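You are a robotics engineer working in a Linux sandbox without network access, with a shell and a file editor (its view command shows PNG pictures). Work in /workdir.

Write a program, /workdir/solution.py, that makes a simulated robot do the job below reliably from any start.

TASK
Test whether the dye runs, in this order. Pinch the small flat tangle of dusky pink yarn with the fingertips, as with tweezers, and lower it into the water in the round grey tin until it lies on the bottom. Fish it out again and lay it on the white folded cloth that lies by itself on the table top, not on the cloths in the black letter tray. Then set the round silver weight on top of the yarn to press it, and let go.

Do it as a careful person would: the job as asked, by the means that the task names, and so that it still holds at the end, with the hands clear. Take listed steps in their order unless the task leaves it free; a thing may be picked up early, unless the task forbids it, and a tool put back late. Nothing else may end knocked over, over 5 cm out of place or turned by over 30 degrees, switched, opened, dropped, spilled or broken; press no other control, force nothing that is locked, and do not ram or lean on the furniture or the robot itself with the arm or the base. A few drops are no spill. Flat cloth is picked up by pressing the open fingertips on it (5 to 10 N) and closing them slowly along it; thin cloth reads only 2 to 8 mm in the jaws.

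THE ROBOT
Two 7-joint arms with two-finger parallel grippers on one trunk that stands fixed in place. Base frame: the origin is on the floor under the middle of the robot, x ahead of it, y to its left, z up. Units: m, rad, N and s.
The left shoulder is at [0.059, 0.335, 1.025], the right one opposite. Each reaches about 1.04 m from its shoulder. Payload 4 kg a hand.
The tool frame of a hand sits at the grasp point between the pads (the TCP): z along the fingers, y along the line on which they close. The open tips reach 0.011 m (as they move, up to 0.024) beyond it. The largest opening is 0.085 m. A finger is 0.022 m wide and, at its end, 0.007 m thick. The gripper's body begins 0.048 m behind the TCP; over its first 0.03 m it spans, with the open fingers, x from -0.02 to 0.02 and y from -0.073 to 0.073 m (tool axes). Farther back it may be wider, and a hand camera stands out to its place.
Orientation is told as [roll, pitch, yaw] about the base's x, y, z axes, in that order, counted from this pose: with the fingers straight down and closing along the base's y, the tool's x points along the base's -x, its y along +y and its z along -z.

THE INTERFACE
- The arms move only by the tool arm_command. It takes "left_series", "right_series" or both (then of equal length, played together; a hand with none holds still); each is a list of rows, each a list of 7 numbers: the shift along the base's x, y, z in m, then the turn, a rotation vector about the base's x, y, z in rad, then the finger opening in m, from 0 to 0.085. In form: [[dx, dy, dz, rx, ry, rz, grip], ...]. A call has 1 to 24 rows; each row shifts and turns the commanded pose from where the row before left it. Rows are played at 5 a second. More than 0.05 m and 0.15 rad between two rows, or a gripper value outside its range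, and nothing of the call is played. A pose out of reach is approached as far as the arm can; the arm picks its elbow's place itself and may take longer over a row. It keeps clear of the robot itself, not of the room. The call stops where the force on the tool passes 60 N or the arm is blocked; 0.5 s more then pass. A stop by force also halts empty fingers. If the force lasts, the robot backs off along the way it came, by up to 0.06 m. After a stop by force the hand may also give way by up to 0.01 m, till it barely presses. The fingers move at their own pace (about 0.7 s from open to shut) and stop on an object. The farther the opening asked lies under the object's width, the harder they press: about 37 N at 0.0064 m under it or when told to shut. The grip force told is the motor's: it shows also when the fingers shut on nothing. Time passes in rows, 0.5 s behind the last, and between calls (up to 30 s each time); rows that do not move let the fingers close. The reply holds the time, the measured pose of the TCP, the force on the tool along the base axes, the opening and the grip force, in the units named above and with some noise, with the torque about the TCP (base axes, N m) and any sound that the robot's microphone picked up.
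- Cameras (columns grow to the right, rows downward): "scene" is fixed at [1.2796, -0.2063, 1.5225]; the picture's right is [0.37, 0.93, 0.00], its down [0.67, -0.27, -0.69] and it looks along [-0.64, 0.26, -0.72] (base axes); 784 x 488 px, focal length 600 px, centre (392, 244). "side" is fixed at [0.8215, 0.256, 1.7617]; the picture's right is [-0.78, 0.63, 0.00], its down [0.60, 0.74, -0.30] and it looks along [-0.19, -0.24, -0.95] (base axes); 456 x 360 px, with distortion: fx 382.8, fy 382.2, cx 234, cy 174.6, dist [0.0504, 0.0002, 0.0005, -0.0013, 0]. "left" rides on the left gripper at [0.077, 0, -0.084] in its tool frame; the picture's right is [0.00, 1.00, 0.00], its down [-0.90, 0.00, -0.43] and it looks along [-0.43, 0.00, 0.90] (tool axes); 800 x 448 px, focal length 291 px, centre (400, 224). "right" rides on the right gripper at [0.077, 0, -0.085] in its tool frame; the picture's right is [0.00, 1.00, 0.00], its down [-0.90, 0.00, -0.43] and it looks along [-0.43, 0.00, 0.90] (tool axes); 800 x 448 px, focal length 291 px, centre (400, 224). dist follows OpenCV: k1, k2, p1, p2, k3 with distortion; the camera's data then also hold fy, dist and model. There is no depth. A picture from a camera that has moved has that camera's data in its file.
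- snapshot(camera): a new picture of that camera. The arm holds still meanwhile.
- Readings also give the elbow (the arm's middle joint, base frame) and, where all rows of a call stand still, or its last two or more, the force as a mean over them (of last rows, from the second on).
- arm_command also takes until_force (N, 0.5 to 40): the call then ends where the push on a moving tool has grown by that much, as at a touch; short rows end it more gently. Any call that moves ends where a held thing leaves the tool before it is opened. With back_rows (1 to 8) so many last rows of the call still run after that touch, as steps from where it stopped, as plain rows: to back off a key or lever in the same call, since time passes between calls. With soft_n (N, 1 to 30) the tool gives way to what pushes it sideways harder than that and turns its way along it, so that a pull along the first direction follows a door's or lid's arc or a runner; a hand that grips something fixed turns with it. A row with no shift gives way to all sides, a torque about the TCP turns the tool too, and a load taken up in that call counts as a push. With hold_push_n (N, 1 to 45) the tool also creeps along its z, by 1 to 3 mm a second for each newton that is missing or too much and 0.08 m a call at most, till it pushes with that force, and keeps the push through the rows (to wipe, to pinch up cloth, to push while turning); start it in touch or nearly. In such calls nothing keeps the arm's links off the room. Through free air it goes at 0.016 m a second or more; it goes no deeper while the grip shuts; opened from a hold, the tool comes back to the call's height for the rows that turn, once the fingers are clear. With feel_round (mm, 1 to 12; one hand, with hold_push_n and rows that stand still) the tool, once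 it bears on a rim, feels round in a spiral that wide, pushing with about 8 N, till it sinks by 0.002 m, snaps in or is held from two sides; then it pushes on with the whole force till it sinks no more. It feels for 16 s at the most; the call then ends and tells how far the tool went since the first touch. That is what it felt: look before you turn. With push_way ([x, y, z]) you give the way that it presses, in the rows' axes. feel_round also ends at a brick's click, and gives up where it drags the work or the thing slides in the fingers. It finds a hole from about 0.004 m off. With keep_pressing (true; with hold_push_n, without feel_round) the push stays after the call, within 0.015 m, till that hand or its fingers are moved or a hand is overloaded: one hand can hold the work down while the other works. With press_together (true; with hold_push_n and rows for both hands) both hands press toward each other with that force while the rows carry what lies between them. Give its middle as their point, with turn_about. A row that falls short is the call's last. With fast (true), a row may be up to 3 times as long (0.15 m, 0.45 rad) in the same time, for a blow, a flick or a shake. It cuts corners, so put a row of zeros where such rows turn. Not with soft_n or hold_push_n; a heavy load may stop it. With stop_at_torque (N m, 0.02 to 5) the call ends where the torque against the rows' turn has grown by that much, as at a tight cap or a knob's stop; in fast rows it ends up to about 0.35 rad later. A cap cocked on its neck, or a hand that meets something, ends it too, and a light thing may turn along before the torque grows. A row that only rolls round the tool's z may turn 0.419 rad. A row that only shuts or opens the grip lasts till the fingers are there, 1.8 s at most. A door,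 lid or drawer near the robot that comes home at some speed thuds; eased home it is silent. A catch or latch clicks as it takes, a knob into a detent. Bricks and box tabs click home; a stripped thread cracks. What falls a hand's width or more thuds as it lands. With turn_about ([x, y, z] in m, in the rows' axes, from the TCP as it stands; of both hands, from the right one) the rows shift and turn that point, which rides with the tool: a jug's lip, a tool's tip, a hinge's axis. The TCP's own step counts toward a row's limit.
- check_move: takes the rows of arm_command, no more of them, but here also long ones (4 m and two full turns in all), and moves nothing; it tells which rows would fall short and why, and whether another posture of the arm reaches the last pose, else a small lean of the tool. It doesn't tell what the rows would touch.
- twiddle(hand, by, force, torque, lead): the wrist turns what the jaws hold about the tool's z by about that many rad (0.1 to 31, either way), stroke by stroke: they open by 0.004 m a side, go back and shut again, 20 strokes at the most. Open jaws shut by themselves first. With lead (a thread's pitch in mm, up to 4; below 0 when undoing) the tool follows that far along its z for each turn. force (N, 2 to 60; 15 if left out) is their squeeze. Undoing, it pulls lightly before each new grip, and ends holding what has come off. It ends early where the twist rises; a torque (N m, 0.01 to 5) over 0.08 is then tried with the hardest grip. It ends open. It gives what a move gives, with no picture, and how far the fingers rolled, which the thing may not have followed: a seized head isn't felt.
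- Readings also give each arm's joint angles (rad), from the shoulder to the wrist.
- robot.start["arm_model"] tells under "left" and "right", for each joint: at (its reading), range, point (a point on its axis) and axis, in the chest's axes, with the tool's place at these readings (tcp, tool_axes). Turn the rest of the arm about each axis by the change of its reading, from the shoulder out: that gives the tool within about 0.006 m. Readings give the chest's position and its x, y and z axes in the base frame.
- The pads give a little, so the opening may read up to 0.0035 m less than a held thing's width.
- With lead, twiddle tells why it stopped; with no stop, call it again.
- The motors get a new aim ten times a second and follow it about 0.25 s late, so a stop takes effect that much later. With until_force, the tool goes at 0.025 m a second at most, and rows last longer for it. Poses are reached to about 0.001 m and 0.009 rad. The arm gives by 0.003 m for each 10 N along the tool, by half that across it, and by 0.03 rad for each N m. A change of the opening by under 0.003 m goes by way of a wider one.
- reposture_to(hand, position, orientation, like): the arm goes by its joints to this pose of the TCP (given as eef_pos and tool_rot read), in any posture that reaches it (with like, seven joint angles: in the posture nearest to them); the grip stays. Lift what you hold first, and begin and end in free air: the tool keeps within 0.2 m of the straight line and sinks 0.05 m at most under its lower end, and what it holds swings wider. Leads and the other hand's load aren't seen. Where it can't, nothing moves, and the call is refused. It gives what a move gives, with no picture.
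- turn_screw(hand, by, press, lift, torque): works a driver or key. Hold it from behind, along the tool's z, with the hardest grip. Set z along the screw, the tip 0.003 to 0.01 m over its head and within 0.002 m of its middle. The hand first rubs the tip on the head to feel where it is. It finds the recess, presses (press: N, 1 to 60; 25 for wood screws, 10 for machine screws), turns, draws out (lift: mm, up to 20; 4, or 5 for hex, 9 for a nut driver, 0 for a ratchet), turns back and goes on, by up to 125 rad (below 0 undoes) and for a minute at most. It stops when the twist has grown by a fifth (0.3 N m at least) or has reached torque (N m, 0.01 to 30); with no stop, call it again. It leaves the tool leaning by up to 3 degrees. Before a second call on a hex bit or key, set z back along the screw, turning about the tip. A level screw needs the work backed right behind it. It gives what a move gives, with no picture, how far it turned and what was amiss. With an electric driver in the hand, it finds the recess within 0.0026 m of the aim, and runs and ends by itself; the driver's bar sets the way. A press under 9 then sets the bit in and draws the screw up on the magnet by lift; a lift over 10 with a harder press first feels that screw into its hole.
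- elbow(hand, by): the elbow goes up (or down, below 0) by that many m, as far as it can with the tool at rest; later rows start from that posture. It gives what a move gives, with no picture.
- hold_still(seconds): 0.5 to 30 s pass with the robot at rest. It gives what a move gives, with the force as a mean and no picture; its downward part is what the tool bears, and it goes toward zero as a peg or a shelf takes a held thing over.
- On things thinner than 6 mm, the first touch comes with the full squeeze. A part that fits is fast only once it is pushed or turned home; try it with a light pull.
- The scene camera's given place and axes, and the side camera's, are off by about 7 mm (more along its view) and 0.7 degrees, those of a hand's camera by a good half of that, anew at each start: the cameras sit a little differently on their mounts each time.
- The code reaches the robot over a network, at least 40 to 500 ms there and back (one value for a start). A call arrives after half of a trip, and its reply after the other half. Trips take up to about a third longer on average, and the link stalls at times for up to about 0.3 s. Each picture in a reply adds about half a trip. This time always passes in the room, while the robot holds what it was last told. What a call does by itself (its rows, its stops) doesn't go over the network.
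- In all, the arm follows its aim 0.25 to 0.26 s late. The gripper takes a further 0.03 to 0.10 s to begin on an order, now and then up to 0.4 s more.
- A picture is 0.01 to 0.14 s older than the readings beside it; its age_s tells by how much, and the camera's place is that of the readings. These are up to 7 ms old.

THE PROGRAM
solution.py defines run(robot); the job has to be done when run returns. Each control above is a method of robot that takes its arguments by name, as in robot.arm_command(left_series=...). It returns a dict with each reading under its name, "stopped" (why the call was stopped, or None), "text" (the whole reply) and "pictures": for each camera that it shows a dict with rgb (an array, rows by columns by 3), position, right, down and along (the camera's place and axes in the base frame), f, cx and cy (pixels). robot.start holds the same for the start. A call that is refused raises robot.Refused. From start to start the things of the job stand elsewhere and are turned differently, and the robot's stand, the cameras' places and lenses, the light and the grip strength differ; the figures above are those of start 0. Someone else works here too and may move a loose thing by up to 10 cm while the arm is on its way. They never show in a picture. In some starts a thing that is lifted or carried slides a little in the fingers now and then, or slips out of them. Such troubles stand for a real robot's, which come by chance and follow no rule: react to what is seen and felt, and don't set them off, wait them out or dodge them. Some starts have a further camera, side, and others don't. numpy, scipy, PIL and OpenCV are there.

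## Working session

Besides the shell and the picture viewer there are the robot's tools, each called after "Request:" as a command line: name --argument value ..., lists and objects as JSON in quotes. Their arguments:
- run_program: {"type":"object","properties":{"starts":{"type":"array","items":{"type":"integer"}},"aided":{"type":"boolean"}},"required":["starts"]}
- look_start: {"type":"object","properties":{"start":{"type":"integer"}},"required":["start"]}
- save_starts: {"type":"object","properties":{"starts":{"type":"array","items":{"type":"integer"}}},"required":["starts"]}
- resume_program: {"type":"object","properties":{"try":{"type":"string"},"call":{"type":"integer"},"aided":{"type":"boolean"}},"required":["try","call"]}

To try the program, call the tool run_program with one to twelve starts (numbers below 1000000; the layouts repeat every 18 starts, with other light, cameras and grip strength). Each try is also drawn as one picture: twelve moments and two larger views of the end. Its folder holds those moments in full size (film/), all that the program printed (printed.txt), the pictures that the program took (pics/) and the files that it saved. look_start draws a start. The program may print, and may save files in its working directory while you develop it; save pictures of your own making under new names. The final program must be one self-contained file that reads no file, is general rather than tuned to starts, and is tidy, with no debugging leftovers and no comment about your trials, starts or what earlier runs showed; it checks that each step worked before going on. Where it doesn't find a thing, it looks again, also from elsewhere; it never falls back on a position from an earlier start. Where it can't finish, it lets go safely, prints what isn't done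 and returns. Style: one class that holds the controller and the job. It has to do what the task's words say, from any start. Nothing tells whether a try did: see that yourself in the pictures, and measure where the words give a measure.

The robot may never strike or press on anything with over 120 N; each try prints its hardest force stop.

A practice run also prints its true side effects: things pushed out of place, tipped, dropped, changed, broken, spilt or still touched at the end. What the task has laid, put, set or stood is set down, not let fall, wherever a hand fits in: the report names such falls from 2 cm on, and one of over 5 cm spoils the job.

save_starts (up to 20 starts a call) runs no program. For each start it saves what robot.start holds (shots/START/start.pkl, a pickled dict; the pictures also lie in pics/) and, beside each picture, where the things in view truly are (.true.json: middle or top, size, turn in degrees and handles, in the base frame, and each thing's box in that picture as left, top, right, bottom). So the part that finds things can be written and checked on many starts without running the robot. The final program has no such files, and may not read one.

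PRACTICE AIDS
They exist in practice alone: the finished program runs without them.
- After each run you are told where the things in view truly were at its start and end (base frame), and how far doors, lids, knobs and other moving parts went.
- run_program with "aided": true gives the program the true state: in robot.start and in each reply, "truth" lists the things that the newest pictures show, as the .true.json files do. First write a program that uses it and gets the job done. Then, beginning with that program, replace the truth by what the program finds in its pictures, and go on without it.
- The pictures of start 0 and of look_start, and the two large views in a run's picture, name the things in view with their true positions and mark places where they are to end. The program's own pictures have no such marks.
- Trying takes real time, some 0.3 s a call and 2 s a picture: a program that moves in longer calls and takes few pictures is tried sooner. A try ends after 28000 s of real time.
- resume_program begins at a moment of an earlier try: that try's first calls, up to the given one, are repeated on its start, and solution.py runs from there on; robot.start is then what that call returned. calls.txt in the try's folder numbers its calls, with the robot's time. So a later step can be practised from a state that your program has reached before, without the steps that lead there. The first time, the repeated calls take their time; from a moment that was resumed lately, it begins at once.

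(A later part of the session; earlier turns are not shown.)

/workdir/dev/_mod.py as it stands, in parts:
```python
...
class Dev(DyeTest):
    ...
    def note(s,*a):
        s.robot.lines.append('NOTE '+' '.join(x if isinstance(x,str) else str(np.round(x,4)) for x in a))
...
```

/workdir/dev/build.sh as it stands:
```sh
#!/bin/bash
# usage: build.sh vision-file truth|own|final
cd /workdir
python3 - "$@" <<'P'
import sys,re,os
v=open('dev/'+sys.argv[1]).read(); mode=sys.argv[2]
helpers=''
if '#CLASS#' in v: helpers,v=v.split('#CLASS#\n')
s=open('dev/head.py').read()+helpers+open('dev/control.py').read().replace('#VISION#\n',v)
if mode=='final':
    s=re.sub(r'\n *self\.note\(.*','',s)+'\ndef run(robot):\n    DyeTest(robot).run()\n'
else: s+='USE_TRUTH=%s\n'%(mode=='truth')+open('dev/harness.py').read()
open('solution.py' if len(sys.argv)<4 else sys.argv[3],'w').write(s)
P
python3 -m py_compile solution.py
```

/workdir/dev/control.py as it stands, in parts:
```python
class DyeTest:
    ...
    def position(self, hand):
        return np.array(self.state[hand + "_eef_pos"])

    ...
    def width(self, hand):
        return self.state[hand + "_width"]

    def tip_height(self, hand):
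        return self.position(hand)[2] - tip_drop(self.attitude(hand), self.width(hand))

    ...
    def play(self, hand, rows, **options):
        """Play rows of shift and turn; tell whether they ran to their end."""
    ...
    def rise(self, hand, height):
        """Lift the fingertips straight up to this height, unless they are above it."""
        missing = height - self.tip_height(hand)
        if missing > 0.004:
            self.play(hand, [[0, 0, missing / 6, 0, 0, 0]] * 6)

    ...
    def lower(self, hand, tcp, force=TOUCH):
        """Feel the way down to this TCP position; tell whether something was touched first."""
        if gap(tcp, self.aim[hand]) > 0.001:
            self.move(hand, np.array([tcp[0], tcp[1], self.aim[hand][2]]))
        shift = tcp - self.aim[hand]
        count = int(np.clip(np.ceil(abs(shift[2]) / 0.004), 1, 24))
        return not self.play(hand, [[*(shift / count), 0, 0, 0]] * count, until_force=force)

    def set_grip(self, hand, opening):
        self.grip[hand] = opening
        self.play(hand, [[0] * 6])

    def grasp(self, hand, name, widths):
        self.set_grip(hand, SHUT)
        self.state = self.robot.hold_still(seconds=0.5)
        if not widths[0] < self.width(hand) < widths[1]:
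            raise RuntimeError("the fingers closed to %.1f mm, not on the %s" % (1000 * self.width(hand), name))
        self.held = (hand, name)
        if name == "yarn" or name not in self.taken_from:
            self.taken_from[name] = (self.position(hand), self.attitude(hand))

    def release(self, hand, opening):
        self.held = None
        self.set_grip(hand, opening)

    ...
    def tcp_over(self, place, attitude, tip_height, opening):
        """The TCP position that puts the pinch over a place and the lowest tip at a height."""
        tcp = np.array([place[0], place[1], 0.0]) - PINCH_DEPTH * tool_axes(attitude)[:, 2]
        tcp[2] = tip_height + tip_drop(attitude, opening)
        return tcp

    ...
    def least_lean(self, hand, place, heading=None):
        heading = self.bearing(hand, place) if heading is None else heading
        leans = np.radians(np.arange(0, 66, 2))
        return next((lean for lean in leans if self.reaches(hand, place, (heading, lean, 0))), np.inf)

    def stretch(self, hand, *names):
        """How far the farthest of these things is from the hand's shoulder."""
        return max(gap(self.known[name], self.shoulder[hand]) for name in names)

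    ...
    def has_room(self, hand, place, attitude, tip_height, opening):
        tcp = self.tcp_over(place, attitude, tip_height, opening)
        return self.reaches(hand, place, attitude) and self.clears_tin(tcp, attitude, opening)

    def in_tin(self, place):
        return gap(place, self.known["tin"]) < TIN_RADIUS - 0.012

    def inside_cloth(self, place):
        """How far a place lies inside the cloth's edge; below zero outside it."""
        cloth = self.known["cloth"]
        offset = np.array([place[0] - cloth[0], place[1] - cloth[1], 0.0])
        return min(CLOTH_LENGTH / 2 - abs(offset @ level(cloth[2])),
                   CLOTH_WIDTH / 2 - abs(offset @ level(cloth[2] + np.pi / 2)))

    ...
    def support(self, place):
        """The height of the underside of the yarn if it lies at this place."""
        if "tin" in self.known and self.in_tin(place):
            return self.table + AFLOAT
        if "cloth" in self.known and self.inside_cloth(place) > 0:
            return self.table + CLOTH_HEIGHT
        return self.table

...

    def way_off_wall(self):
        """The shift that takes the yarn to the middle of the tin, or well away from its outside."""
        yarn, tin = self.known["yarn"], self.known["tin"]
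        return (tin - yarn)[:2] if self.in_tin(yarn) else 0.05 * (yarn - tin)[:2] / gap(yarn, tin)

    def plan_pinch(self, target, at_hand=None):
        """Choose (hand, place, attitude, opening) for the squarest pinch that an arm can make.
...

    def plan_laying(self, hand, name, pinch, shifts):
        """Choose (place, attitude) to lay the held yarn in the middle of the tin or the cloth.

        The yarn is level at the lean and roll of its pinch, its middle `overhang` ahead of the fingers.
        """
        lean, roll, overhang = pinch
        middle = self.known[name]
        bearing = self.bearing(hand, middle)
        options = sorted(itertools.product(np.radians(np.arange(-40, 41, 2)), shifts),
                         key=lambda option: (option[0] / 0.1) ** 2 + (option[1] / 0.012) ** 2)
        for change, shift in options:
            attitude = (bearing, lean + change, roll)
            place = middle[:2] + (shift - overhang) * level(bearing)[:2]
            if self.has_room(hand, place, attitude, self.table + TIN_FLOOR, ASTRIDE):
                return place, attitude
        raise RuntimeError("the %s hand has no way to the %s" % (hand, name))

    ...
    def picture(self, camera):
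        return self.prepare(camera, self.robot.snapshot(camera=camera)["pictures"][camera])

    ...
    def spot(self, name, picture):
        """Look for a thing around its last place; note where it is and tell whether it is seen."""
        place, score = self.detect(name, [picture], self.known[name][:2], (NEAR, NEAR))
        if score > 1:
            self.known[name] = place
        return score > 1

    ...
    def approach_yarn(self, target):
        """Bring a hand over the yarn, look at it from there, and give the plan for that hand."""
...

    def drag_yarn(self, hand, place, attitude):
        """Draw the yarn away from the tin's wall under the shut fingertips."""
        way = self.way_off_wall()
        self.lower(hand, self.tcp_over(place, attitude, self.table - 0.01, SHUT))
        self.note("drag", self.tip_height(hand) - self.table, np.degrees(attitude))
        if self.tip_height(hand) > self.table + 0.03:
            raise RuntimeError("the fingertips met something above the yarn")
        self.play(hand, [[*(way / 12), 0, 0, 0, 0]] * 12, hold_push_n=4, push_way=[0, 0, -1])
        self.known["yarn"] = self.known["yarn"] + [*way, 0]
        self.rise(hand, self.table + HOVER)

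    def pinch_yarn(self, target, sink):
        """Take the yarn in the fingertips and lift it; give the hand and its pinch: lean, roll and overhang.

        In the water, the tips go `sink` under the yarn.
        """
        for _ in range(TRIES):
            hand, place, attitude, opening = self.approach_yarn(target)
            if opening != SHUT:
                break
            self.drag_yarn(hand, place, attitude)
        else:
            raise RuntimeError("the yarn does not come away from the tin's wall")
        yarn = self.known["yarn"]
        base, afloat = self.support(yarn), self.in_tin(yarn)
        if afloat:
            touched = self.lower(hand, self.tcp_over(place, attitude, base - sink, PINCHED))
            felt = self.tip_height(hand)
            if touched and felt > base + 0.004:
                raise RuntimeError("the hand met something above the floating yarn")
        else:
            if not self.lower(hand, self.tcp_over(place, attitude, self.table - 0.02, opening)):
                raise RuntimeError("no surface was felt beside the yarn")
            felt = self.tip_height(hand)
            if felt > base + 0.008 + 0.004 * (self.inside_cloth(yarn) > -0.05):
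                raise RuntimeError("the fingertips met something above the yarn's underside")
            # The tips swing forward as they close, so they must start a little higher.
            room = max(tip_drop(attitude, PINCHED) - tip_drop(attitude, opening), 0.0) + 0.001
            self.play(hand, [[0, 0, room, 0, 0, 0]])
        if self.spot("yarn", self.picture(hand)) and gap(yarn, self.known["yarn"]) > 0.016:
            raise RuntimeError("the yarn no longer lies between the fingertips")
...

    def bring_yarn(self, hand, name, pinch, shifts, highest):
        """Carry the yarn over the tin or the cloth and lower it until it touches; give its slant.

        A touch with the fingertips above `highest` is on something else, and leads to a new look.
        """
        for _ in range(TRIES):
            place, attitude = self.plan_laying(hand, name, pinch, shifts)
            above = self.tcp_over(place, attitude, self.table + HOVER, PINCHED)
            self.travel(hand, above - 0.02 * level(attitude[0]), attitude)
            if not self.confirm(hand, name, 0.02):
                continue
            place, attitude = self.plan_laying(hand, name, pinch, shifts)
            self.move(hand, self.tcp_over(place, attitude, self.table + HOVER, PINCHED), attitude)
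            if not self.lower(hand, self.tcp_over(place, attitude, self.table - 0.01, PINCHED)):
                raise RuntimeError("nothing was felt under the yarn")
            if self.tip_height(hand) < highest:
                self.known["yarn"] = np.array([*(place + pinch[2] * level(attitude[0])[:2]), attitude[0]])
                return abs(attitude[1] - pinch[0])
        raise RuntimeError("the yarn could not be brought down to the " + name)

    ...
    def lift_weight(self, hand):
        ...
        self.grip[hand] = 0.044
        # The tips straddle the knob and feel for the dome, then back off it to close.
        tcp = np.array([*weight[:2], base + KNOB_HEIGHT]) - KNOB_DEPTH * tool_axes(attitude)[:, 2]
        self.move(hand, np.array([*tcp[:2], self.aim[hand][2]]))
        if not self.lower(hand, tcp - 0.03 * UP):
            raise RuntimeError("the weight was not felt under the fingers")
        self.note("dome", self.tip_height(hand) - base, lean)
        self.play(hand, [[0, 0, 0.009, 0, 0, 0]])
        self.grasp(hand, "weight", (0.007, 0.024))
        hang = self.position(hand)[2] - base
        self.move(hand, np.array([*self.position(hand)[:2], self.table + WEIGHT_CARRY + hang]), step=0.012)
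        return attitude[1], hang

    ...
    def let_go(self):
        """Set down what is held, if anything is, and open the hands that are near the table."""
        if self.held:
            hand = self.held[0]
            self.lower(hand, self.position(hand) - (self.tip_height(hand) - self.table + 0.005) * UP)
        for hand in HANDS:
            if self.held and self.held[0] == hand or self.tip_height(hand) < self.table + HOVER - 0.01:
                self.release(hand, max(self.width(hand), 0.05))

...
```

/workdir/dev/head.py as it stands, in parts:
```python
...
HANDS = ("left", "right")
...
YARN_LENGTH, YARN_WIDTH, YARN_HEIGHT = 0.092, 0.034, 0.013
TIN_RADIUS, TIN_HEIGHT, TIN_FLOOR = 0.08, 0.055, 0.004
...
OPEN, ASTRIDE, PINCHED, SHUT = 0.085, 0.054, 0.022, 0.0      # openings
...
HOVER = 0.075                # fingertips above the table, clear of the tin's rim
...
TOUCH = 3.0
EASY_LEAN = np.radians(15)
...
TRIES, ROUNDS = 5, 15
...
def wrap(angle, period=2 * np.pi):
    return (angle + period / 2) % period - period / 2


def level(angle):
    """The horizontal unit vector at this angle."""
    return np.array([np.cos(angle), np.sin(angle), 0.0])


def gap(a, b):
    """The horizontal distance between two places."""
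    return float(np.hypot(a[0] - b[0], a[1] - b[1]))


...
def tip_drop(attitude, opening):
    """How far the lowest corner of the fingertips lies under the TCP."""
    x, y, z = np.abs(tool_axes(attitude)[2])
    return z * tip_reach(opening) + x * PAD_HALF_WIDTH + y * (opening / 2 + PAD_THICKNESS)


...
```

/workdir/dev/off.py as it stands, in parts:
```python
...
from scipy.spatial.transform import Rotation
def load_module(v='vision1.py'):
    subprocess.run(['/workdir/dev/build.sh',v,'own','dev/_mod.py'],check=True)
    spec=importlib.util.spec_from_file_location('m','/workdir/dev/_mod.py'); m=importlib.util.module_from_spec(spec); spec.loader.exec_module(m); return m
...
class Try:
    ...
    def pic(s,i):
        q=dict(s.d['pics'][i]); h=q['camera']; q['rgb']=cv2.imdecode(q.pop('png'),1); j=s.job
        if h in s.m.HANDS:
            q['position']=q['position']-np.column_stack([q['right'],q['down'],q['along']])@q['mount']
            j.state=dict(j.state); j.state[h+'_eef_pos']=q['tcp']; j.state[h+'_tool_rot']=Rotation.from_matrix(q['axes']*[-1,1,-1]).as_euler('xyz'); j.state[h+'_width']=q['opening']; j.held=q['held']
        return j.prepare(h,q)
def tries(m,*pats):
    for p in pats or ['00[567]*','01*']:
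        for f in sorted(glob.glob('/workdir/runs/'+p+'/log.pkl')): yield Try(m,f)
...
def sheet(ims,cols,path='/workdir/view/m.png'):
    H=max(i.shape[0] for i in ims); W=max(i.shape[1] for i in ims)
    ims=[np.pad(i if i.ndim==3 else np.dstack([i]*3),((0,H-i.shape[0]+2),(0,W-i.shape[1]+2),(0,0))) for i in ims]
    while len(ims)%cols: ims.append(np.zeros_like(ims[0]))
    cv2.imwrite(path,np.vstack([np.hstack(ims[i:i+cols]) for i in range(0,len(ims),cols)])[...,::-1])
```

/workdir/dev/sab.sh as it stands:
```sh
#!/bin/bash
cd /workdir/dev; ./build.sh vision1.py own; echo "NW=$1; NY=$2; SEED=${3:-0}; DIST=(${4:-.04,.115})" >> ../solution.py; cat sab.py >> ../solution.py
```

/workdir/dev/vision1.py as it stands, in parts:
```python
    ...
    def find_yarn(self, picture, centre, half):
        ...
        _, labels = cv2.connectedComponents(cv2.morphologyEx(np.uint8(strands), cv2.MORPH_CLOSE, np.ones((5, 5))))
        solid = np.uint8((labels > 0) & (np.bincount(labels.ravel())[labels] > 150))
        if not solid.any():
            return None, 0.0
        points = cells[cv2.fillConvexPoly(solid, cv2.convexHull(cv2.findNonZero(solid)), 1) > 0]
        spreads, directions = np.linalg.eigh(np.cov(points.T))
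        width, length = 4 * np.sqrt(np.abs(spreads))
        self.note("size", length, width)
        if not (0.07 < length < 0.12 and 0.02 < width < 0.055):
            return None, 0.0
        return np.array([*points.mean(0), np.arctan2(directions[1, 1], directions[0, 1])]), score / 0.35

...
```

```bash
cd /workdir; seg(){ awk -v a="NOTE pic $2 " -v b="NOTE pic $3 " 'index($0,a){p=1} p{print} index($0,b){exit}' runs/$1/trace.txt | sed -e 's/ q\[.*\] e[0-9.]*//' -e 's/ weight \[.*//' -e 's/stopped in row//' | grep -v "NOTE size" | cut -c1-130; echo; }; seg 016_start58 12 14; seg 016_start58 17 20;  seg 016_start59 114 117; seg 016_start60 13 15; seg 016_start61 35 36
```

```text
NOTE pic 12 left yarn [0.761, -0.171, 0.746] y81.0 t180
NOTE det tin 1.35 err [ 1.2 -2.3] 
NOTE det yarn 1.95 err [-1.6 -1.9] 0.0
l t85.4 n6  [0.7263, -0.1567, 0.8406] F[-0.7, -0.5, -0.9] w0.0701 g0  
l t90.4 n24 3.0 [0.7279, -0.1574, 0.764] F[0.6, 1.0, 0.7] w0.0701 g0  22 (left hand): touch 
l t91.4 n1  [0.727, -0.1575, 0.7667] F[0.0, -1.1, -0.1] w0.0701 g0  
NOTE pic 13 left yarn [0.761, -0.171, 0.746] y81.0 t180
NOTE det yarn 2.04 err [-1.9 -1.1] 1.0
l t93.1 n1  [0.7283, -0.1563, 0.7681] F[1.5, 0.5, 2.3] w0.0278 g20  
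l t96.2 n6  [0.7271, -0.1573, 0.8408] F[0.3, -0.5, 0.2] w0.0213 g20  
l t99.0 n10  [0.7396, -0.1905, 0.8417] F[-0.3, -0.3, 0.2] w0.0213 g20  
l t100.3 n1  [0.7393, -0.1897, 0.8416] F[0.6, 0.4, -0.3] w0.0501 g0  
PRINT Setback: ~y0.078
l t104.5 n18  [0.6301, 0.2607, 1.1088] F[0.3, -0.1, -1.2] w0.0849 g0  
NOTE pic 14 left yarn [0.767, -0.185, 0.746] y80.0 t180

NOTE pic 17 right yarn [0.768, -0.185, 0.746] y80.0 t180
NOTE det tin 0.77 err [-0.3  1.1] 
NOTE det yarn 2.16 err [-2.2  1.7] 1.0
r t133.0 n13  [0.6293, -0.2602, 1.1063] F[-0.3, 0.1, -0.8] w0.0852 g0  
l t137.0 n17  [0.7356, -0.1662, 0.8487] F[-0.5, 0.5, -0.1] w0.0849 g0  
NOTE pic 18 left yarn [0.768, -0.185, 0.746] y80.0 t180
NOTE det tin 1.31 err [ 1.1 -1.6] 
NOTE det yarn 2.01 err [-1.  -1.1] 1.0
l t139.9 n5  [0.7366, -0.1681, 0.8407] F[-0.3, 0.9, -0.2] w0.0698 g0  
l t144.7 n24 3.0 [0.7368, -0.1688, 0.7661] F[-0.5, 0.9, 1.0] w0.0698 g0  20 (left hand): touch 
l t145.6 n1  [0.7366, -0.1686, 0.7667] F[-0.5, 0.1, -0.1] w0.0698 g0  
NOTE pic 19 left yarn [0.768, -0.185, 0.746] y80.0 t180
NOTE det yarn 2.15 err [-1.  -0.8] 1.0
l t147.7 n1  [0.7373, -0.1682, 0.7678] F[0.4, 0.3, 2.0] w0.0187 g20  
l t150.7 n6  [0.7365, -0.1681, 0.8383] F[-0.7, -0.2, -1.3] w0.0166 g20  
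l t152.6 n6  [0.7453, -0.2002, 0.8401] F[-0.2, -0.5, -0.1] w0.0166 g20  
l t153.9 n1  [0.7453, -0.2001, 0.8401] F[0.5, 0.1, 0.7] w0.0495 g0  
PRINT Setback: ~y0.068
l t158.2 n18  [0.6306, 0.2613, 1.1095] F[-0.1, 0.3, 0.8] w0.0851 g0  
NOTE pic 20 left yarn [0.723, -0.323, 0.76] y-126.0 t0

NOTE pic 114 left yarn [0.675, -0.142, 0.755] y73.0 t105
NOTE pic 115 right yarn [0.675, -0.142, 0.755] y73.0 t105
NOTE det tin 1.21 err [-0.5 -1. ] 
NOTE det weight 2.00 err [1.  3.3] 
NOTE det yarn 2.41 err [-9.4 -3.3] 36.0
NOTE det cloth 1.50 err [ 4.4 -3. ] 1.0
r t398.5 n12  [0.6575, -0.1393, 0.8444] F[-0.1, 0.2, -1.0] w0.0852 g0  
NOTE pic 116 right yarn [0.675, -0.142, 0.755] y73.0 t105
NOTE det tin 1.19 err [0.  0.9] 
NOTE det yarn 1.63 err [-2.7 -0.2] 29.0
r t401.9 n5  [0.6647, -0.1353, 0.8399] F[0.6, 0.7, 0.0] w0.0001 g15  
r t405.3 n22 3.0 [0.6652, -0.1346, 0.797] F[-0.2, 0.6, 0.1] w0.0001 g16  13 (right hand): touch 
NOTE drag 0.0308 [ 11.7756  15.     -10.    ]
PRINT Setback: the fingertips met something above the yarn
r t406.8 n1  [0.6655, -0.1349, 0.797] F[0.0, 0.2, -0.5] w0.0501 g0  
r t408.8 n6  [0.665, -0.1347, 0.8442] F[1.0, 0.1, 1.3] w0.0504 g0  
r t412.1 n12  [0.629, -0.2606, 1.1093] F[-0.5, 0.0, -0.4] w0.0852 g0  
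NOTE pic 117 left yarn [0.672, -0.125, 0.746] y94.0 t180

NOTE pic 13 right yarn [0.744, -0.224, 0.755] y-79.0 t105
NOTE det tin 0.54 err [-107.5  104.7] 
NOTE det yarn 1.82 err [ 1.3 -2.1] 28.0
r t95.8 n6  [0.7598, -0.2138, 0.8373] F[-0.6, 0.3, 0.1] w0.0591 g0  
r t100.7 n24 3.0 [0.7601, -0.2143, 0.7612] F[-0.8, -0.5, 0.7] w0.0591 g0  21 (right hand): touch 
r t101.5 n1  [0.7599, -0.2143, 0.7668] F[0.1, -0.2, 0.4] w0.0591 g0  
NOTE pic 14 right yarn [0.744, -0.224, 0.755] y-79.0 t105
NOTE det yarn 1.57 err [7.2 2.7] 28.0
r t103.2 n1  [0.7603, -0.2144, 0.7664] F[0.2, -0.1, 0.0] w0.0084 g38  
PRINT Setback: the fingers closed to 8.4 mm, not on the yarn
r t105.5 n1  [0.7602, -0.2143, 0.7665] F[-0.1, -0.6, 0.0] w0.0505 g0  
r t107.3 n6  [0.7598, -0.2137, 0.8378] F[-0.1, 0.7, -0.4] w0.0505 g0  
r t110.4 n12  [0.6295, -0.2591, 1.1095] F[-0.4, 0.2, -0.7] w0.0851 g0  
NOTE pic 15 left yarn [0.751, -0.228, 0.755] y-20.0 t105

NOTE pic 35 right yarn [0.689, -0.277, 0.746] y-71.0 t180
NOTE det yarn 2.25 err [ 4.6 -0.3] 4.0
r t205.0 n1  [0.7148, -0.2705, 0.7673] F[-1.1, 1.3, 3.9] w0.0232 g27  
r t208.0 n6  [0.7148, -0.2723, 0.8367] F[0.5, -0.5, 0.4] w0.0195 g28  
r t210.0 n7  [0.6684, -0.2839, 0.8386] F[0.6, -0.3, 0.5] w0.0195 g28  
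r t211.2 n1  [0.6684, -0.2841, 0.8386] F[-1.0, -0.4, -0.5] w0.0502 g0  
PRINT Setback: ~y0.102
r t214.0 n11  [0.6305, -0.2607, 1.1092] F[-0.2, 0.5, -1.2] w0.0847 g0  
NOTE pic 36 left yarn [0.647, -0.272, 0.755] y-88.0 t105
```

```bash
cd /workdir/dev; cat > t18.py <<'E'
from off import *
m=load_module()
t=next(tries(m,'016_start58'))
for i in (12,16,18):
    c=[c for c in t.d['cases'] if c['ids']==[i] and c['name']=='yarn'][0]
    j=t.job; j.known=dict(c['known']); j.known['yarn']=c['got']; j.table=c['table']
    h,p,a,o=j.plan_pinch('tin',t.d['pics'][i]['camera']); print(i,h,p,np.degrees(a),o,j.known['yarn'],j.known['tin'],t.d['pics'][i]['truth']['tin']['centre'])
print(t.d['pics'][6]['truth']['yarn'],t.d['pics'][6]['truth']['tin'])
ims=[t.pic(i)['rgb'][40:400,150:650] for i in (8,9,13,16,17,66)]
sheet(ims,3)
E
python3 t18.py; grep -A3 "NOTE drag" ../runs/016_start58/trace.txt | sed -e 's/ q\[.*\] e[0-9.]*//' -e 's/ weight \[.*//' | cut -c1-120 | head -24
```

```text
12 left [ 0.7356469  -0.16925413] [-38.73326453  45.78310078 -10.        ] 0.06970796326794897 [ 0.75936864 -0.17289817  2.98916843] [ 0.76316949 -0.26934641  0.        ] [0.762, -0.267, 0.767]
16 right [ 0.76520681 -0.18102389] [-20.33481954  30.          -5.        ] 0.0 [ 0.76493358 -0.18601641  2.96121603] [ 0.75985272 -0.2788535   0.        ] [0.76, -0.28, 0.767]
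18 left [ 0.74331626 -0.18238939] [-38.94052395  50.78310078 -18.        ] 0.06970796326794897 [ 0.76702466 -0.18611921  2.98555107] [ 0.76109675 -0.28161091  0.        ] [0.76, -0.28, 0.767]
{'name': 'yarn tangle', 'centre': [0.757, -0.145, 0.755], 'size': [0.036, 0.1, 0.013], 'yaw': 71.0, 'tilt': 105, 'foot_top_z': [0.729, 0.781]} {'name': 'striped tin', 'centre': [0.762, -0.267, 0.767], 'size': [0.16, 0.16, 0.055], 'yaw': -108.0, 'tilt': 0, 'foot_top_z': [0.74, 0.795]}
NOTE drag 0.0126 [-20.3348  30.      -5.    ]
r t124.3 n12  [0.7628, -0.1248, 0.7664] F[-0.6, -2.1, 4.9] w0.0000 g16  
r t126.2 n6  [0.7621, -0.1251, 0.8386] F[1.1, 1.0, -0.1] w0.0000 g15  
r t128.5 n8  [0.7618, -0.1349, 0.8355] F[1.3, 0.4, 0.0] w0.0852 g0  
--
NOTE drag 0.0164 [-39.7541  10.      -5.    ]
r t251.1 n12  [0.7571, -0.2947, 0.7807] F[-1.2, -0.7, 3.5] w0.0000 g11  
r t253.0 n6  [0.7574, -0.2957, 0.8395] F[-0.6, 0.1, 0.0] w0.0000 g11  
r t254.9 n6  [0.7518, -0.2972, 0.836] F[-0.9, -0.4, -0.2] w0.0851 g0  
--
NOTE drag 0.0318 [ -4.7434  20.7831 -10.    ]
PRINT Setback: the fingertips met something above the yarn
r t428.8 n1  [0.7722, -0.1987, 0.7995] F[0.9, 0.6, 0.6] w0.0495 g0  
r t430.7 n6  [0.7712, -0.1988, 0.8427] F[-0.2, 0.2, -0.7] w0.0500 g0  
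--
NOTE drag 0.0127 [ 2.3913 10.7831 -5.    ]
r t452.0 n12  [0.7943, -0.1638, 0.7656] F[0.7, -2.4, 1.7] w0.0000 g16  
r t453.9 n6  [0.795, -0.1622, 0.8392] F[0.6, -0.4, -0.9] w0.0000 g15  
r t456.2 n8  [0.7867, -0.1647, 0.8372] F[0.1, -0.7, -0.3] w0.0848 g0  
--
NOTE drag 0.0125 [-10.0795  30.7831  -5.    ]
r t469.1 n12  [0.7889, -0.1574, 0.7665] F[-0.7, -2.7, 3.1] w0.0000 g17  
r t471.1 n6  [0.7875, -0.1561, 0.8377] F[0.1, -0.2, -0.1] w0.0000 g16  
r t473.4 n8  [0.7886, -0.1632, 0.8356] F[-0.6, 0.3, -1.0] w0.0853 g0  
```

View /workdir/view/m.png

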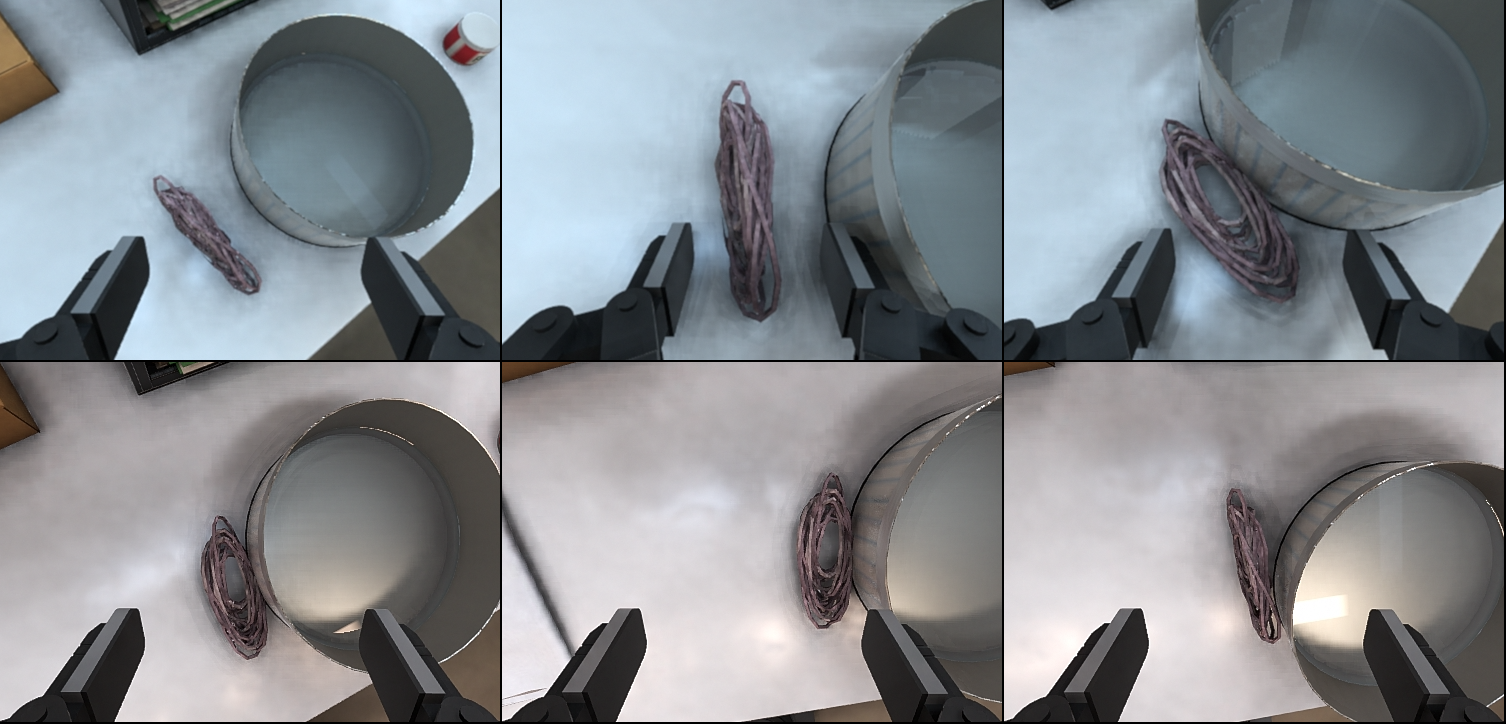

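```bash
cd /workdir; seg(){ awk -v a="NOTE pic $2 " -v b="NOTE pic $3 " 'index($0,a){p=1} p{print} index($0,b){exit}' runs/$1/trace.txt | sed -e 's/ q\[.*\] e[0-9.]*//' -e 's/ weight \[.*//' -e 's/stopped in row//' | grep -v "det weight\|det cloth\|det tin" | cut -c1-110; echo; }; seg 016_start59 6 15; seg 016_start59 110 114; seg 016_start61 48 54; seg 016_start59 129 133; cd dev; cat > t19.py <<'E'
from off import *
m=load_module()
t=next(tries(m,'016_start59')); ims=[t.pic(i)['rgb'][20:400,150:650] for i in (7,8,132)]
t=next(tries(m,'016_start61')); ims+=[t.pic(i)['rgb'][20:400,150:650] for i in (49,50,53)]
sheet(ims,3)
E
python3 t19.py
```

```text
NOTE pic 6 left yarn [0.714, -0.19, 0.784] y-34.0 t46
NOTE pic 7 right yarn [0.714, -0.19, 0.784] y-34.0 t46
NOTE size 0.0683 0.0279
NOTE size 0.0786 0.0396
NOTE det yarn 1.89 err [7.7 5.8] -3.0
r t56.5 n13  [0.7115, -0.1991, 0.8379] F[0.1, -0.5, -0.9] w0.0851 g0  
NOTE pic 8 right yarn [0.714, -0.19, 0.784] y-34.0 t46
NOTE size 0.0651 0.043
NOTE det yarn 0.00 none
r t60.7 n13  [0.6292, -0.2606, 1.1099] F[-0.6, -0.3, -0.1] w0.0851 g0  
NOTE pic 9 left yarn [0.714, -0.19, 0.784] y-34.0 t46
NOTE pic 10 right yarn [0.714, -0.19, 0.784] y-34.0 t46
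NOTE size 0.0698 0.0281
NOTE size 0.0777 0.0398
NOTE det yarn 1.80 err [7.5 6. ] -4.0
r t65.9 n12  [0.7102, -0.2001, 0.8378] F[-0.3, 0.0, -0.1] w0.0851 g0  
NOTE pic 11 right yarn [0.714, -0.19, 0.784] y-34.0 t46
NOTE size 0.0698 0.043
NOTE det yarn 0.00 none
r t69.8 n12  [0.6279, -0.2612, 1.1098] F[-0.6, -0.1, -0.4] w0.0851 g0  
NOTE pic 12 left yarn [0.714, -0.19, 0.784] y-34.0 t46
NOTE pic 13 right yarn [0.714, -0.19, 0.784] y-34.0 t46
NOTE size 0.0691 0.0281
NOTE size 0.0782 0.0395
NOTE det yarn 1.84 err [7.3 5.8] -3.0
r t75.1 n12  [0.7086, -0.1994, 0.8376] F[0.7, 1.0, -0.3] w0.0851 g0  
NOTE pic 14 right yarn [0.714, -0.19, 0.784] y-34.0 t46
NOTE size 0.0696 0.042
NOTE det yarn 0.00 none
r t79.0 n12  [0.6288, -0.2609, 1.1078] F[-0.3, -1.4, 0.0] w0.0851 g0  
NOTE pic 15 left yarn [0.714, -0.19, 0.784] y-34.0 t46

NOTE pic 110 left yarn [0.714, -0.19, 0.784] y-34.0 t46
NOTE pic 111 right yarn [0.714, -0.19, 0.784] y-34.0 t46
NOTE size 0.0683 0.0284
NOTE size 0.0765 0.0404
NOTE det yarn 1.80 err [7.3 5.7] -4.0
r t369.9 n12  [0.7087, -0.1999, 0.8371] F[0.0, -0.4, 0.1] w0.0851 g0  
NOTE pic 112 right yarn [0.714, -0.19, 0.784] y-34.0 t46
NOTE size 0.0702 0.0429
NOTE det yarn 1.72 err [1.  1.6] -4.0
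r t372.5 n5  [0.7038, -0.2023, 0.8363] F[-0.3, -0.1, -0.2] w0.0543 g0  
r t376.4 n15 3.0 [0.7039, -0.2019, 0.7792] F[0.8, -0.1, -0.2] w0.0543 g0  
NOTE pic 113 right yarn [0.714, -0.19, 0.784] y-34.0 t46
NOTE size 0.0669 0.0475
NOTE det yarn 0.00 none
r t378.4 n1  [0.7039, -0.2015, 0.78] F[-0.4, 1.1, 0.5] w0.0229 g20  
r t381.9 n6  [0.703, -0.2016, 0.839] F[-0.1, 0.9, 0.1] w0.0225 g21  
r t383.7 n5  [0.7004, -0.178, 0.8395] F[0.2, 0.2, -0.3] w0.0225 g21  
r t385.0 n1  [0.7005, -0.1783, 0.8395] F[-0.6, -0.5, 0.5] w0.0502 g0  
PRINT Setback: ~y0.065
r t388.4 n13  [0.6281, -0.2601, 1.1091] F[-0.1, 0.2, -0.3] w0.0852 g0  
NOTE pic 114 left yarn [0.675, -0.142, 0.755] y73.0 t105

NOTE pic 48 left yarn [0.672, -0.304, 0.755] y-16.0 t105
NOTE pic 49 right yarn [0.672, -0.304, 0.755] y-16.0 t105
NOTE size 0.1171 0.0413
NOTE size 0.0991 0.0243
NOTE det yarn 2.00 err [-3.3 -5.6] -14.0
r t298.6 n18  [0.6705, -0.3052, 0.8375] F[-0.4, 0.1, 0.6] w0.0852 g0  
NOTE pic 50 right yarn [0.672, -0.304, 0.755] y-16.0 t105
NOTE size 0.1025 0.0194
NOTE det yarn 0.00 none
r t303.0 n18  [0.6309, -0.2598, 1.1097] F[-0.8, -0.6, 0.7] w0.0852 g0  
NOTE pic 51 left yarn [0.672, -0.304, 0.755] y-16.0 t105
NOTE pic 52 right yarn [0.672, -0.304, 0.755] y-16.0 t105
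NOTE size 0.1139 0.0413
NOTE size 0.0994 0.0247
NOTE det yarn 1.95 err [-2.7 -4.2] -14.0
r t308.3 n18  [0.6707, -0.3034, 0.8389] F[-0.4, 0.4, 0.4] w0.0852 g0  
NOTE pic 53 right yarn [0.672, -0.304, 0.755] y-16.0 t105
NOTE size 0.1017 0.0198
NOTE det yarn 0.00 none
r t312.9 n19  [0.6313, -0.2591, 1.1102] F[0.3, -0.4, -0.2] w0.0852 g0  
NOTE pic 54 left yarn [0.672, -0.304, 0.755] y-16.0 t105

NOTE pic 129 left yarn [0.705, -0.212, 0.759] y-98.0 t180
NOTE pic 130 right yarn [0.705, -0.212, 0.759] y-98.0 t180
NOTE size 0.0795 0.0231
NOTE size 0.091 0.0348
NOTE det yarn 1.88 err [ 6.8 -1.9] 4.0
r t513.5 n11  [0.6822, -0.2185, 0.853] F[-1.1, 0.7, -0.4] w0.0850 g0  
NOTE pic 131 right yarn [0.705, -0.212, 0.759] y-98.0 t180
NOTE size 0.0915 0.0375
NOTE det yarn 1.89 err [ 1.7 -0.9] 1.0
r t518.0 n11  [0.698, -0.2236, 0.8448] F[-0.2, 0.8, 0.5] w0.0703 g0  
r t522.3 n17 3.0 [0.697, -0.2223, 0.7791] F[-0.7, -0.1, -0.2] w0.0703 g0  
NOTE pic 132 right yarn [0.705, -0.212, 0.759] y-98.0 t180
NOTE size 0.1118 0.0422
NOTE det yarn 1.76 err [11.8  2.5] 10.0
r t524.8 n1  [0.6971, -0.223, 0.7795] F[0.2, -1.2, 1.0] w0.0000 g15  
PRINT Setback: the fingers closed to 0.0 mm, not on the yarn
r t527.5 n1  [0.6969, -0.223, 0.7796] F[0.1, 0.4, -0.5] w0.0500 g0  
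r t529.6 n6  [0.6976, -0.2229, 0.8453] F[-0.1, 0.0, -0.3] w0.0500 g0  
r t532.7 n11  [0.6298, -0.2598, 1.1111] F[0.1, 0.4, 0.7] w0.0849 g0  
NOTE pic 133 left yarn [0.695, -0.196, 0.759] y-97.0 t180
```

View /workdir/view/m.png

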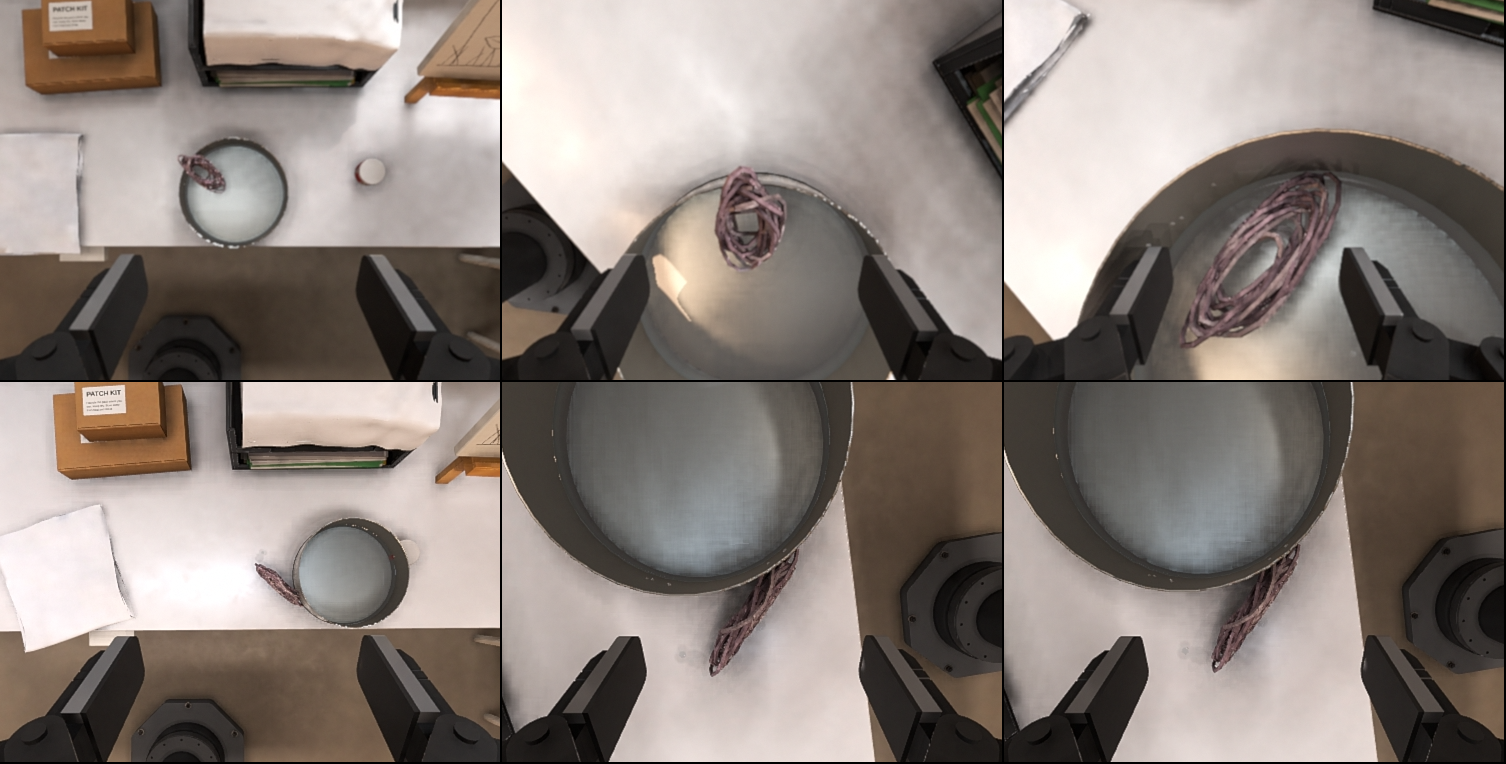

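```bash
cd /workdir/dev; python3 - <<'E'
s=open('control.py').read()
a=s.index('    def way_off_wall('); b=s.index('    def plan_laying(')
s=s[:a]+'''    def way_off_wall(self, attitude):
        """The level direction across the fingers that leads the yarn away from the tin's wall."""
        yarn, across = self.known["yarn"], level(attitude[0] + np.pi / 2)
        outward = (yarn - self.known["tin"]) @ across > 0
        return across if outward != self.in_tin(yarn) else -across

    def beside_tin(self):
        yarn = self.known["yarn"]
        return not self.in_tin(yarn) and gap(yarn, self.known["tin"]) < TIN_RADIUS + 0.036

    def pinch_options(self, target, at_hand):
        """All ways (hand, along, skew, attitude) to straddle the yarn, the squarest and easiest first.

        The hand should lean as it will have to at the target. One that is `at_hand` is preferred.
        """
        alongs, skews = np.arange(-24, 25, 12) / 1000, np.radians(np.arange(-30, 31, 10))
        if self.beside_tin():
            alongs, skews = 1.5 * alongs, 1.5 * skews
        options = []
        for hand in HANDS:
            bearing, lean_needed = self.bearing(hand, self.known["yarn"]), self.least_lean(hand, self.known[target])
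            lean_wanted = np.clip(lean_needed, EASY_LEAN, 0.45)
            effort = (10 * self.stretch(hand, "yarn", target) + (max(lean_needed - lean_wanted, 0) / 0.14) ** 2
                      - 3 * (hand == at_hand))
            for along, skew, flip, lean, roll in itertools.product(
                    alongs, skews, (0, np.pi), lean_wanted + np.radians(np.arange(-45, 46, 5)),
                    np.radians([0, -5, 5, -10, 10, -18, 18])):
                turn = wrap(self.known["yarn"][2] + skew + flip - bearing)
                if abs(turn) < 1.9 and -0.01 < lean < 0.9 and np.isfinite(effort):
                    cost = (effort + (along / 0.012) ** 2 + (skew / 0.17) ** 2 + (roll / 0.07) ** 2
                            + ((lean - lean_wanted) / 0.14) ** 2 + 0.1 * abs(turn))
                    options.append((cost, hand, along, abs(skew), (bearing + turn, lean, roll)))
        return [option[1:] for option in sorted(options)]

    def plan_pinch(self, target, at_hand=None):
        """Choose (hand, place, attitude, opening) for the best pinch that there is room for.

        If the yarn floats too near the wall for a square one, the plan is for the shut fingers on top of it.
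        """
        yarn, options = self.known["yarn"], self.pinch_options(target, at_hand)
        adrift = self.in_tin(yarn) and gap(yarn, self.known["tin"]) > 0.015
        for hand, along, skew, attitude in options:
            place, opening = yarn[:2] + along * level(yarn[2])[:2], ASTRIDE + 0.03 * skew
            if (not (adrift and max(skew, abs(attitude[2])) > 0.18)
                    and self.has_room(hand, place, attitude, self.support(yarn) - 0.003, opening)):
                return hand, place, attitude, opening
        for hand, _, _, attitude in options if adrift else ():
            place = yarn[:2] + 0.004 * self.way_off_wall(attitude)[:2]
            if self.has_room(hand, place, attitude, self.table + TIN_FLOOR + 0.003, SHUT):
                return hand, place, attitude, SHUT
        raise RuntimeError("neither hand has a way to the yarn")

'''+s[b:]
a=s.index('    def drag_yarn('); b=s.index('    def bring_yarn(')
s=s[:a]+'''    def drag_yarn(self, hand, place, attitude):
        """Hold the floating yarn down under the shut fingertips and draw it to the middle of the tin."""
        self.lower(hand, self.tcp_over(place, attitude, self.table - 0.01, SHUT))
        self.note("drag", self.tip_height(hand) - self.table, np.degrees(attitude))
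        if self.tip_height(hand) < self.table + TIN_HEIGHT - 0.01:
            way = (self.known["tin"] - self.known["yarn"]) * [1, 1, 0]
            self.play(hand, [[*(way / 12), 0, 0, 0]] * 12, hold_push_n=4, push_way=[0, 0, -1])
            self.known["yarn"] = self.known["yarn"] + way

    def sweep_yarn(self, hand, attitude, lift):
        """Push the yarn sideways between the nearly closed fingers; with some `lift`, that lays it flat."""
        way = 0.045 * self.way_off_wall(attitude)
        self.note("drag sweep", lift, np.degrees(attitude))
        self.set_grip(hand, 0.03)
        self.play(hand, [[0, 0, lift, 0, 0, 0]] + [[*(way / 10), 0, 0, 0]] * 10)
        self.set_grip(hand, 0.04)
        self.known["yarn"] = self.known["yarn"] + way

    def straddle_yarn(self, hand, place, attitude, opening, sink):
        """Lower the fingertips on both sides of the yarn, to what it lies on or `sink` under it in the water."""
        yarn = self.known["yarn"]
        base = self.support(yarn)
        if self.in_tin(yarn):
            touched = self.lower(hand, self.tcp_over(place, attitude, base - sink, PINCHED))
            if touched and self.tip_height(hand) > base + 0.004:
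                raise RuntimeError("the hand met something above the floating yarn")
        else:
            if not self.lower(hand, self.tcp_over(place, attitude, self.table - 0.02, opening)):
                raise RuntimeError("no surface was felt beside the yarn")
            near_cloth = self.inside_cloth(yarn) > -0.05
            if self.tip_height(hand) > base + 0.008 + 0.004 * near_cloth:
                raise RuntimeError("the fingertips met something above the yarn's underside")
            if not near_cloth:
                self.table = self.tip_height(hand)
            # The tips swing forward as they close, so they must start a little higher.
            room = max(tip_drop(attitude, PINCHED) - tip_drop(attitude, opening), 0.0) + 0.001
            self.play(hand, [[0, 0, room, 0, 0, 0]])
        if self.spot("yarn", self.picture(hand)) and gap(yarn, self.known["yarn"]) > 0.016:
            raise RuntimeError("the yarn no longer lies between the fingertips")
        self.known["yarn"] = yarn

    def pinch_yarn(self, target, sink):
        """Take the yarn in the fingertips and lift it; give the hand and its pinch: lean, roll and overhang.

        A yarn that lies against the tin's wall or stands on its edge is first laid flat in the open.
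        """
        for _ in range(TRIES):
            hand, place, attitude, opening = self.approach_yarn(target)
            if opening == SHUT:
                self.drag_yarn(hand, place, attitude)
            else:
                self.straddle_yarn(hand, place, attitude, opening, sink)
                if self.beside_tin():
                    self.sweep_yarn(hand, attitude, lift=0.0)
                elif 0.005 < self.close(hand) < 0.011:
                    self.sweep_yarn(hand, attitude, lift=0.016)
                else:
                    self.take(hand, "yarn", (0.011, 0.042))
                    self.rise(hand, self.table + HOVER)
                    overhang = (self.known["yarn"][:2] - place) @ level(attitude[0])[:2]
                    return hand, (attitude[1], attitude[2], overhang)
            self.rise(hand, self.table + HOVER)
        raise RuntimeError("the yarn could not be laid flat in the open")

'''+s[b:]
a=s.index('    def grasp('); b=s.index('    def release(')
s=s[:a]+'''    def close(self, hand):
        """Shut the fingers; give the width that they come to rest at."""
        self.set_grip(hand, SHUT)
        self.state = self.robot.hold_still(seconds=0.5)
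        return self.width(hand)

    def take(self, hand, name, widths):
        """Count a thing as held if the closed fingers read its width."""
        if not widths[0] < self.width(hand) < widths[1]:
            raise RuntimeError("the fingers closed to %.1f mm, not on the %s" % (1000 * self.width(hand), name))
        self.held = (hand, name)
        if name == "yarn" or name not in self.taken_from:
            self.taken_from[name] = (self.position(hand), self.attitude(hand))

'''+s[b:]
s=s.replace('''        self.grasp(hand, "weight", (0.007, 0.024))''','''        self.close(hand)
        self.take(hand, "weight", (0.007, 0.024))''')
s=s.replace('''            if self.held and self.held[0] == hand or self.tip_height(hand) < self.table + HOVER - 0.01:
                self.release(hand, max(self.width(hand), 0.05))''','''            low = self.tip_height(hand) < self.table + HOVER - 0.01
            if self.held and self.held[0] == hand or low and self.grip[hand] == SHUT and self.width(hand) > 0.003:
                self.release(hand, min(self.width(hand) + 0.024, OPEN))''')
s=s.replace('"""Set down what is held, if anything is, and open the hands that are near the table."""','"""Set down what is held, if anything is, and open fingers that have shut on something."""')
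open('control.py','w').write(s)
v=open('vision1.py').read()
v=v.replace('''        if not (0.07 < length < 0.12 and 0.02 < width < 0.055):''','''        may_lean = "tin" in self.known and gap(place, self.known["tin"]) < TIN_RADIUS + YARN_LENGTH / 2
        if not (0.07 - 0.02 * may_lean < length < 0.12 + 0.02 * may_lean and 0.014 < width < 0.055):''')
open('vision1.py','w').write(v)
E
cat > t20.py <<'E'
from off import *
m=load_module()
t=next(tries(m,'016_start58')); j=t.job; j.table=.74
for tin,cloth in(((.762,-.267),(.784,.108)),((.683,-.382),(.689,.046)),((.663,-.269),(.693,.222)),((.724,-.332),(.741,.145))):
  j.known=dict(tin=np.array([*tin,0]),cloth=np.array([*cloth,1.6]))
  for r,angs in((.087,range(30,151,30)),(.096,range(30,151,30)),(.03,range(0,360,45)),(.052,range(0,360,45))):
    out=[]
    for a in np.radians(angs):
        j.known['yarn']=np.array([*(tin+r*m.level(a)[:2]),a+np.pi/2])
        try:
            h,p,at,o=j.plan_pinch('cloth'); out.append('%s a%.0f s%.0f l%.0f r%.0f'%(h[0],1000*m.gap(p,j.known['yarn']),np.degrees((o-.054)/.03) if o else -1,*np.degrees(at[1:])) if o else 'drag')
        except RuntimeError: out.append('NONE')
    print(tin,r,'|'.join(out))
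E
time python3 t20.py
```

```text
(0.762, -0.267) 0.087 NONE|NONE|r a36 s45 l46 r-5|r a36 s45 l46 r-5|r a36 s45 l46 r-5
(0.762, -0.267) 0.096 NONE|l a36 s45 l40 r5|r a36 s45 l26 r0|r a36 s45 l26 r0|r a36 s45 l26 r0
(0.762, -0.267) 0.03 r a12 s10 l16 r-5|r a12 s10 l16 r5|r a12 s10 l16 r5|r a12 s10 l16 r5|r a24 s0 l26 r5|r a12 s10 l16 r-5|r a12 s10 l16 r-5|r a12 s10 l16 r-5
(0.762, -0.267) 0.052 drag|drag|drag|drag|drag|drag|drag|drag
(0.683, -0.382) 0.087 NONE|r a36 s45 l45 r-5|r a36 s45 l45 r-5|r a36 s45 l45 r-5|r a36 s45 l45 r-5
(0.683, -0.382) 0.096 NONE|r a36 s45 l25 r0|r a36 s45 l25 r0|r a36 s45 l25 r0|r a36 s45 l25 r0
(0.683, -0.382) 0.03 r a12 s10 l15 r5|r a12 s10 l15 r5|r a12 s10 l15 r5|r a12 s10 l15 r5|r a12 s10 l15 r-5|r a12 s10 l15 r-5|r a12 s10 l15 r-5|r a12 s10 l15 r-5
(0.683, -0.382) 0.052 drag|drag|drag|drag|drag|drag|drag|drag
(0.663, -0.269) 0.087 NONE|r a36 s45 l46 r-5|r a36 s45 l46 r-5|r a36 s45 l46 r-5|r a36 s45 l46 r-5
(0.663, -0.269) 0.096 NONE|r a36 s45 l26 r0|r a36 s45 l26 r0|r a36 s45 l26 r0|r a36 s45 l26 r0
(0.663, -0.269) 0.03 r a12 s10 l16 r-5|r a12 s10 l16 r5|r a12 s10 l16 r5|r a12 s10 l16 r5|r a12 s10 l16 r5|r a12 s10 l16 r-5|r a12 s10 l16 r-5|r a12 s10 l16 r-5
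(0.663, -0.269) 0.052 drag|drag|drag|drag|drag|drag|drag|drag
(0.724, -0.332) 0.087 NONE|NONE|r a36 s45 l39 r-10|r a36 s45 l39 r-10|r a36 s45 l39 r-10
(0.724, -0.332) 0.096 NONE|r a36 s45 l24 r0|r a36 s45 l24 r0|r a36 s45 l24 r0|r a36 s45 l24 r0
(0.724, -0.332) 0.03 r a12 s10 l14 r-5|r a12 s10 l14 r5|r a12 s10 l14 r5|r a12 s10 l14 r5|r a12 s10 l14 r5|r a12 s10 l14 r-5|r a12 s10 l14 r-5|r a12 s10 l14 r-5
(0.724, -0.332) 0.052 drag|drag|drag|drag|drag|drag|drag|drag
real	0m36.001s
user	0m36.112s
sys	0m0.083s
```

```bash
cd /workdir/dev; python3 - <<'E'
s=open('control.py').read()
a=s.index('    def sweep_yarn('); b=s.index('    def straddle_yarn(')
s=s[:a]+'''    def sweep_yarn(self, hand, attitude):
        """Push the yarn sideways, away from the tin's wall, with one of the open fingers."""
        way = self.way_off_wall(attitude)
        self.note("drag sweep", self.width(hand), np.degrees(attitude))
        self.play(hand, [[*(way * (self.width(hand) / 2 + 0.035) / 12), 0, 0, 0]] * 12, until_force=2 * TOUCH)
        self.known["yarn"] = self.known["yarn"] + 0.03 * way

'''+s[b:]
s=s.replace('''                    self.sweep_yarn(hand, attitude, lift=0.0)
                elif 0.005 < self.close(hand) < 0.011:
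                    self.sweep_yarn(hand, attitude, lift=0.016)
''','''                    self.sweep_yarn(hand, attitude)
                elif 0.005 < self.close(hand) < 0.011:       # on its edge: tip it over
                    self.set_grip(hand, 0.03)
                    self.play(hand, [[0, 0, 0.016, 0, 0, 0]])
                    self.sweep_yarn(hand, attitude)
''')
open('control.py','w').write(s)
E
./sab.sh 0 4 1 .06,.11
```

```text
(no output)
```

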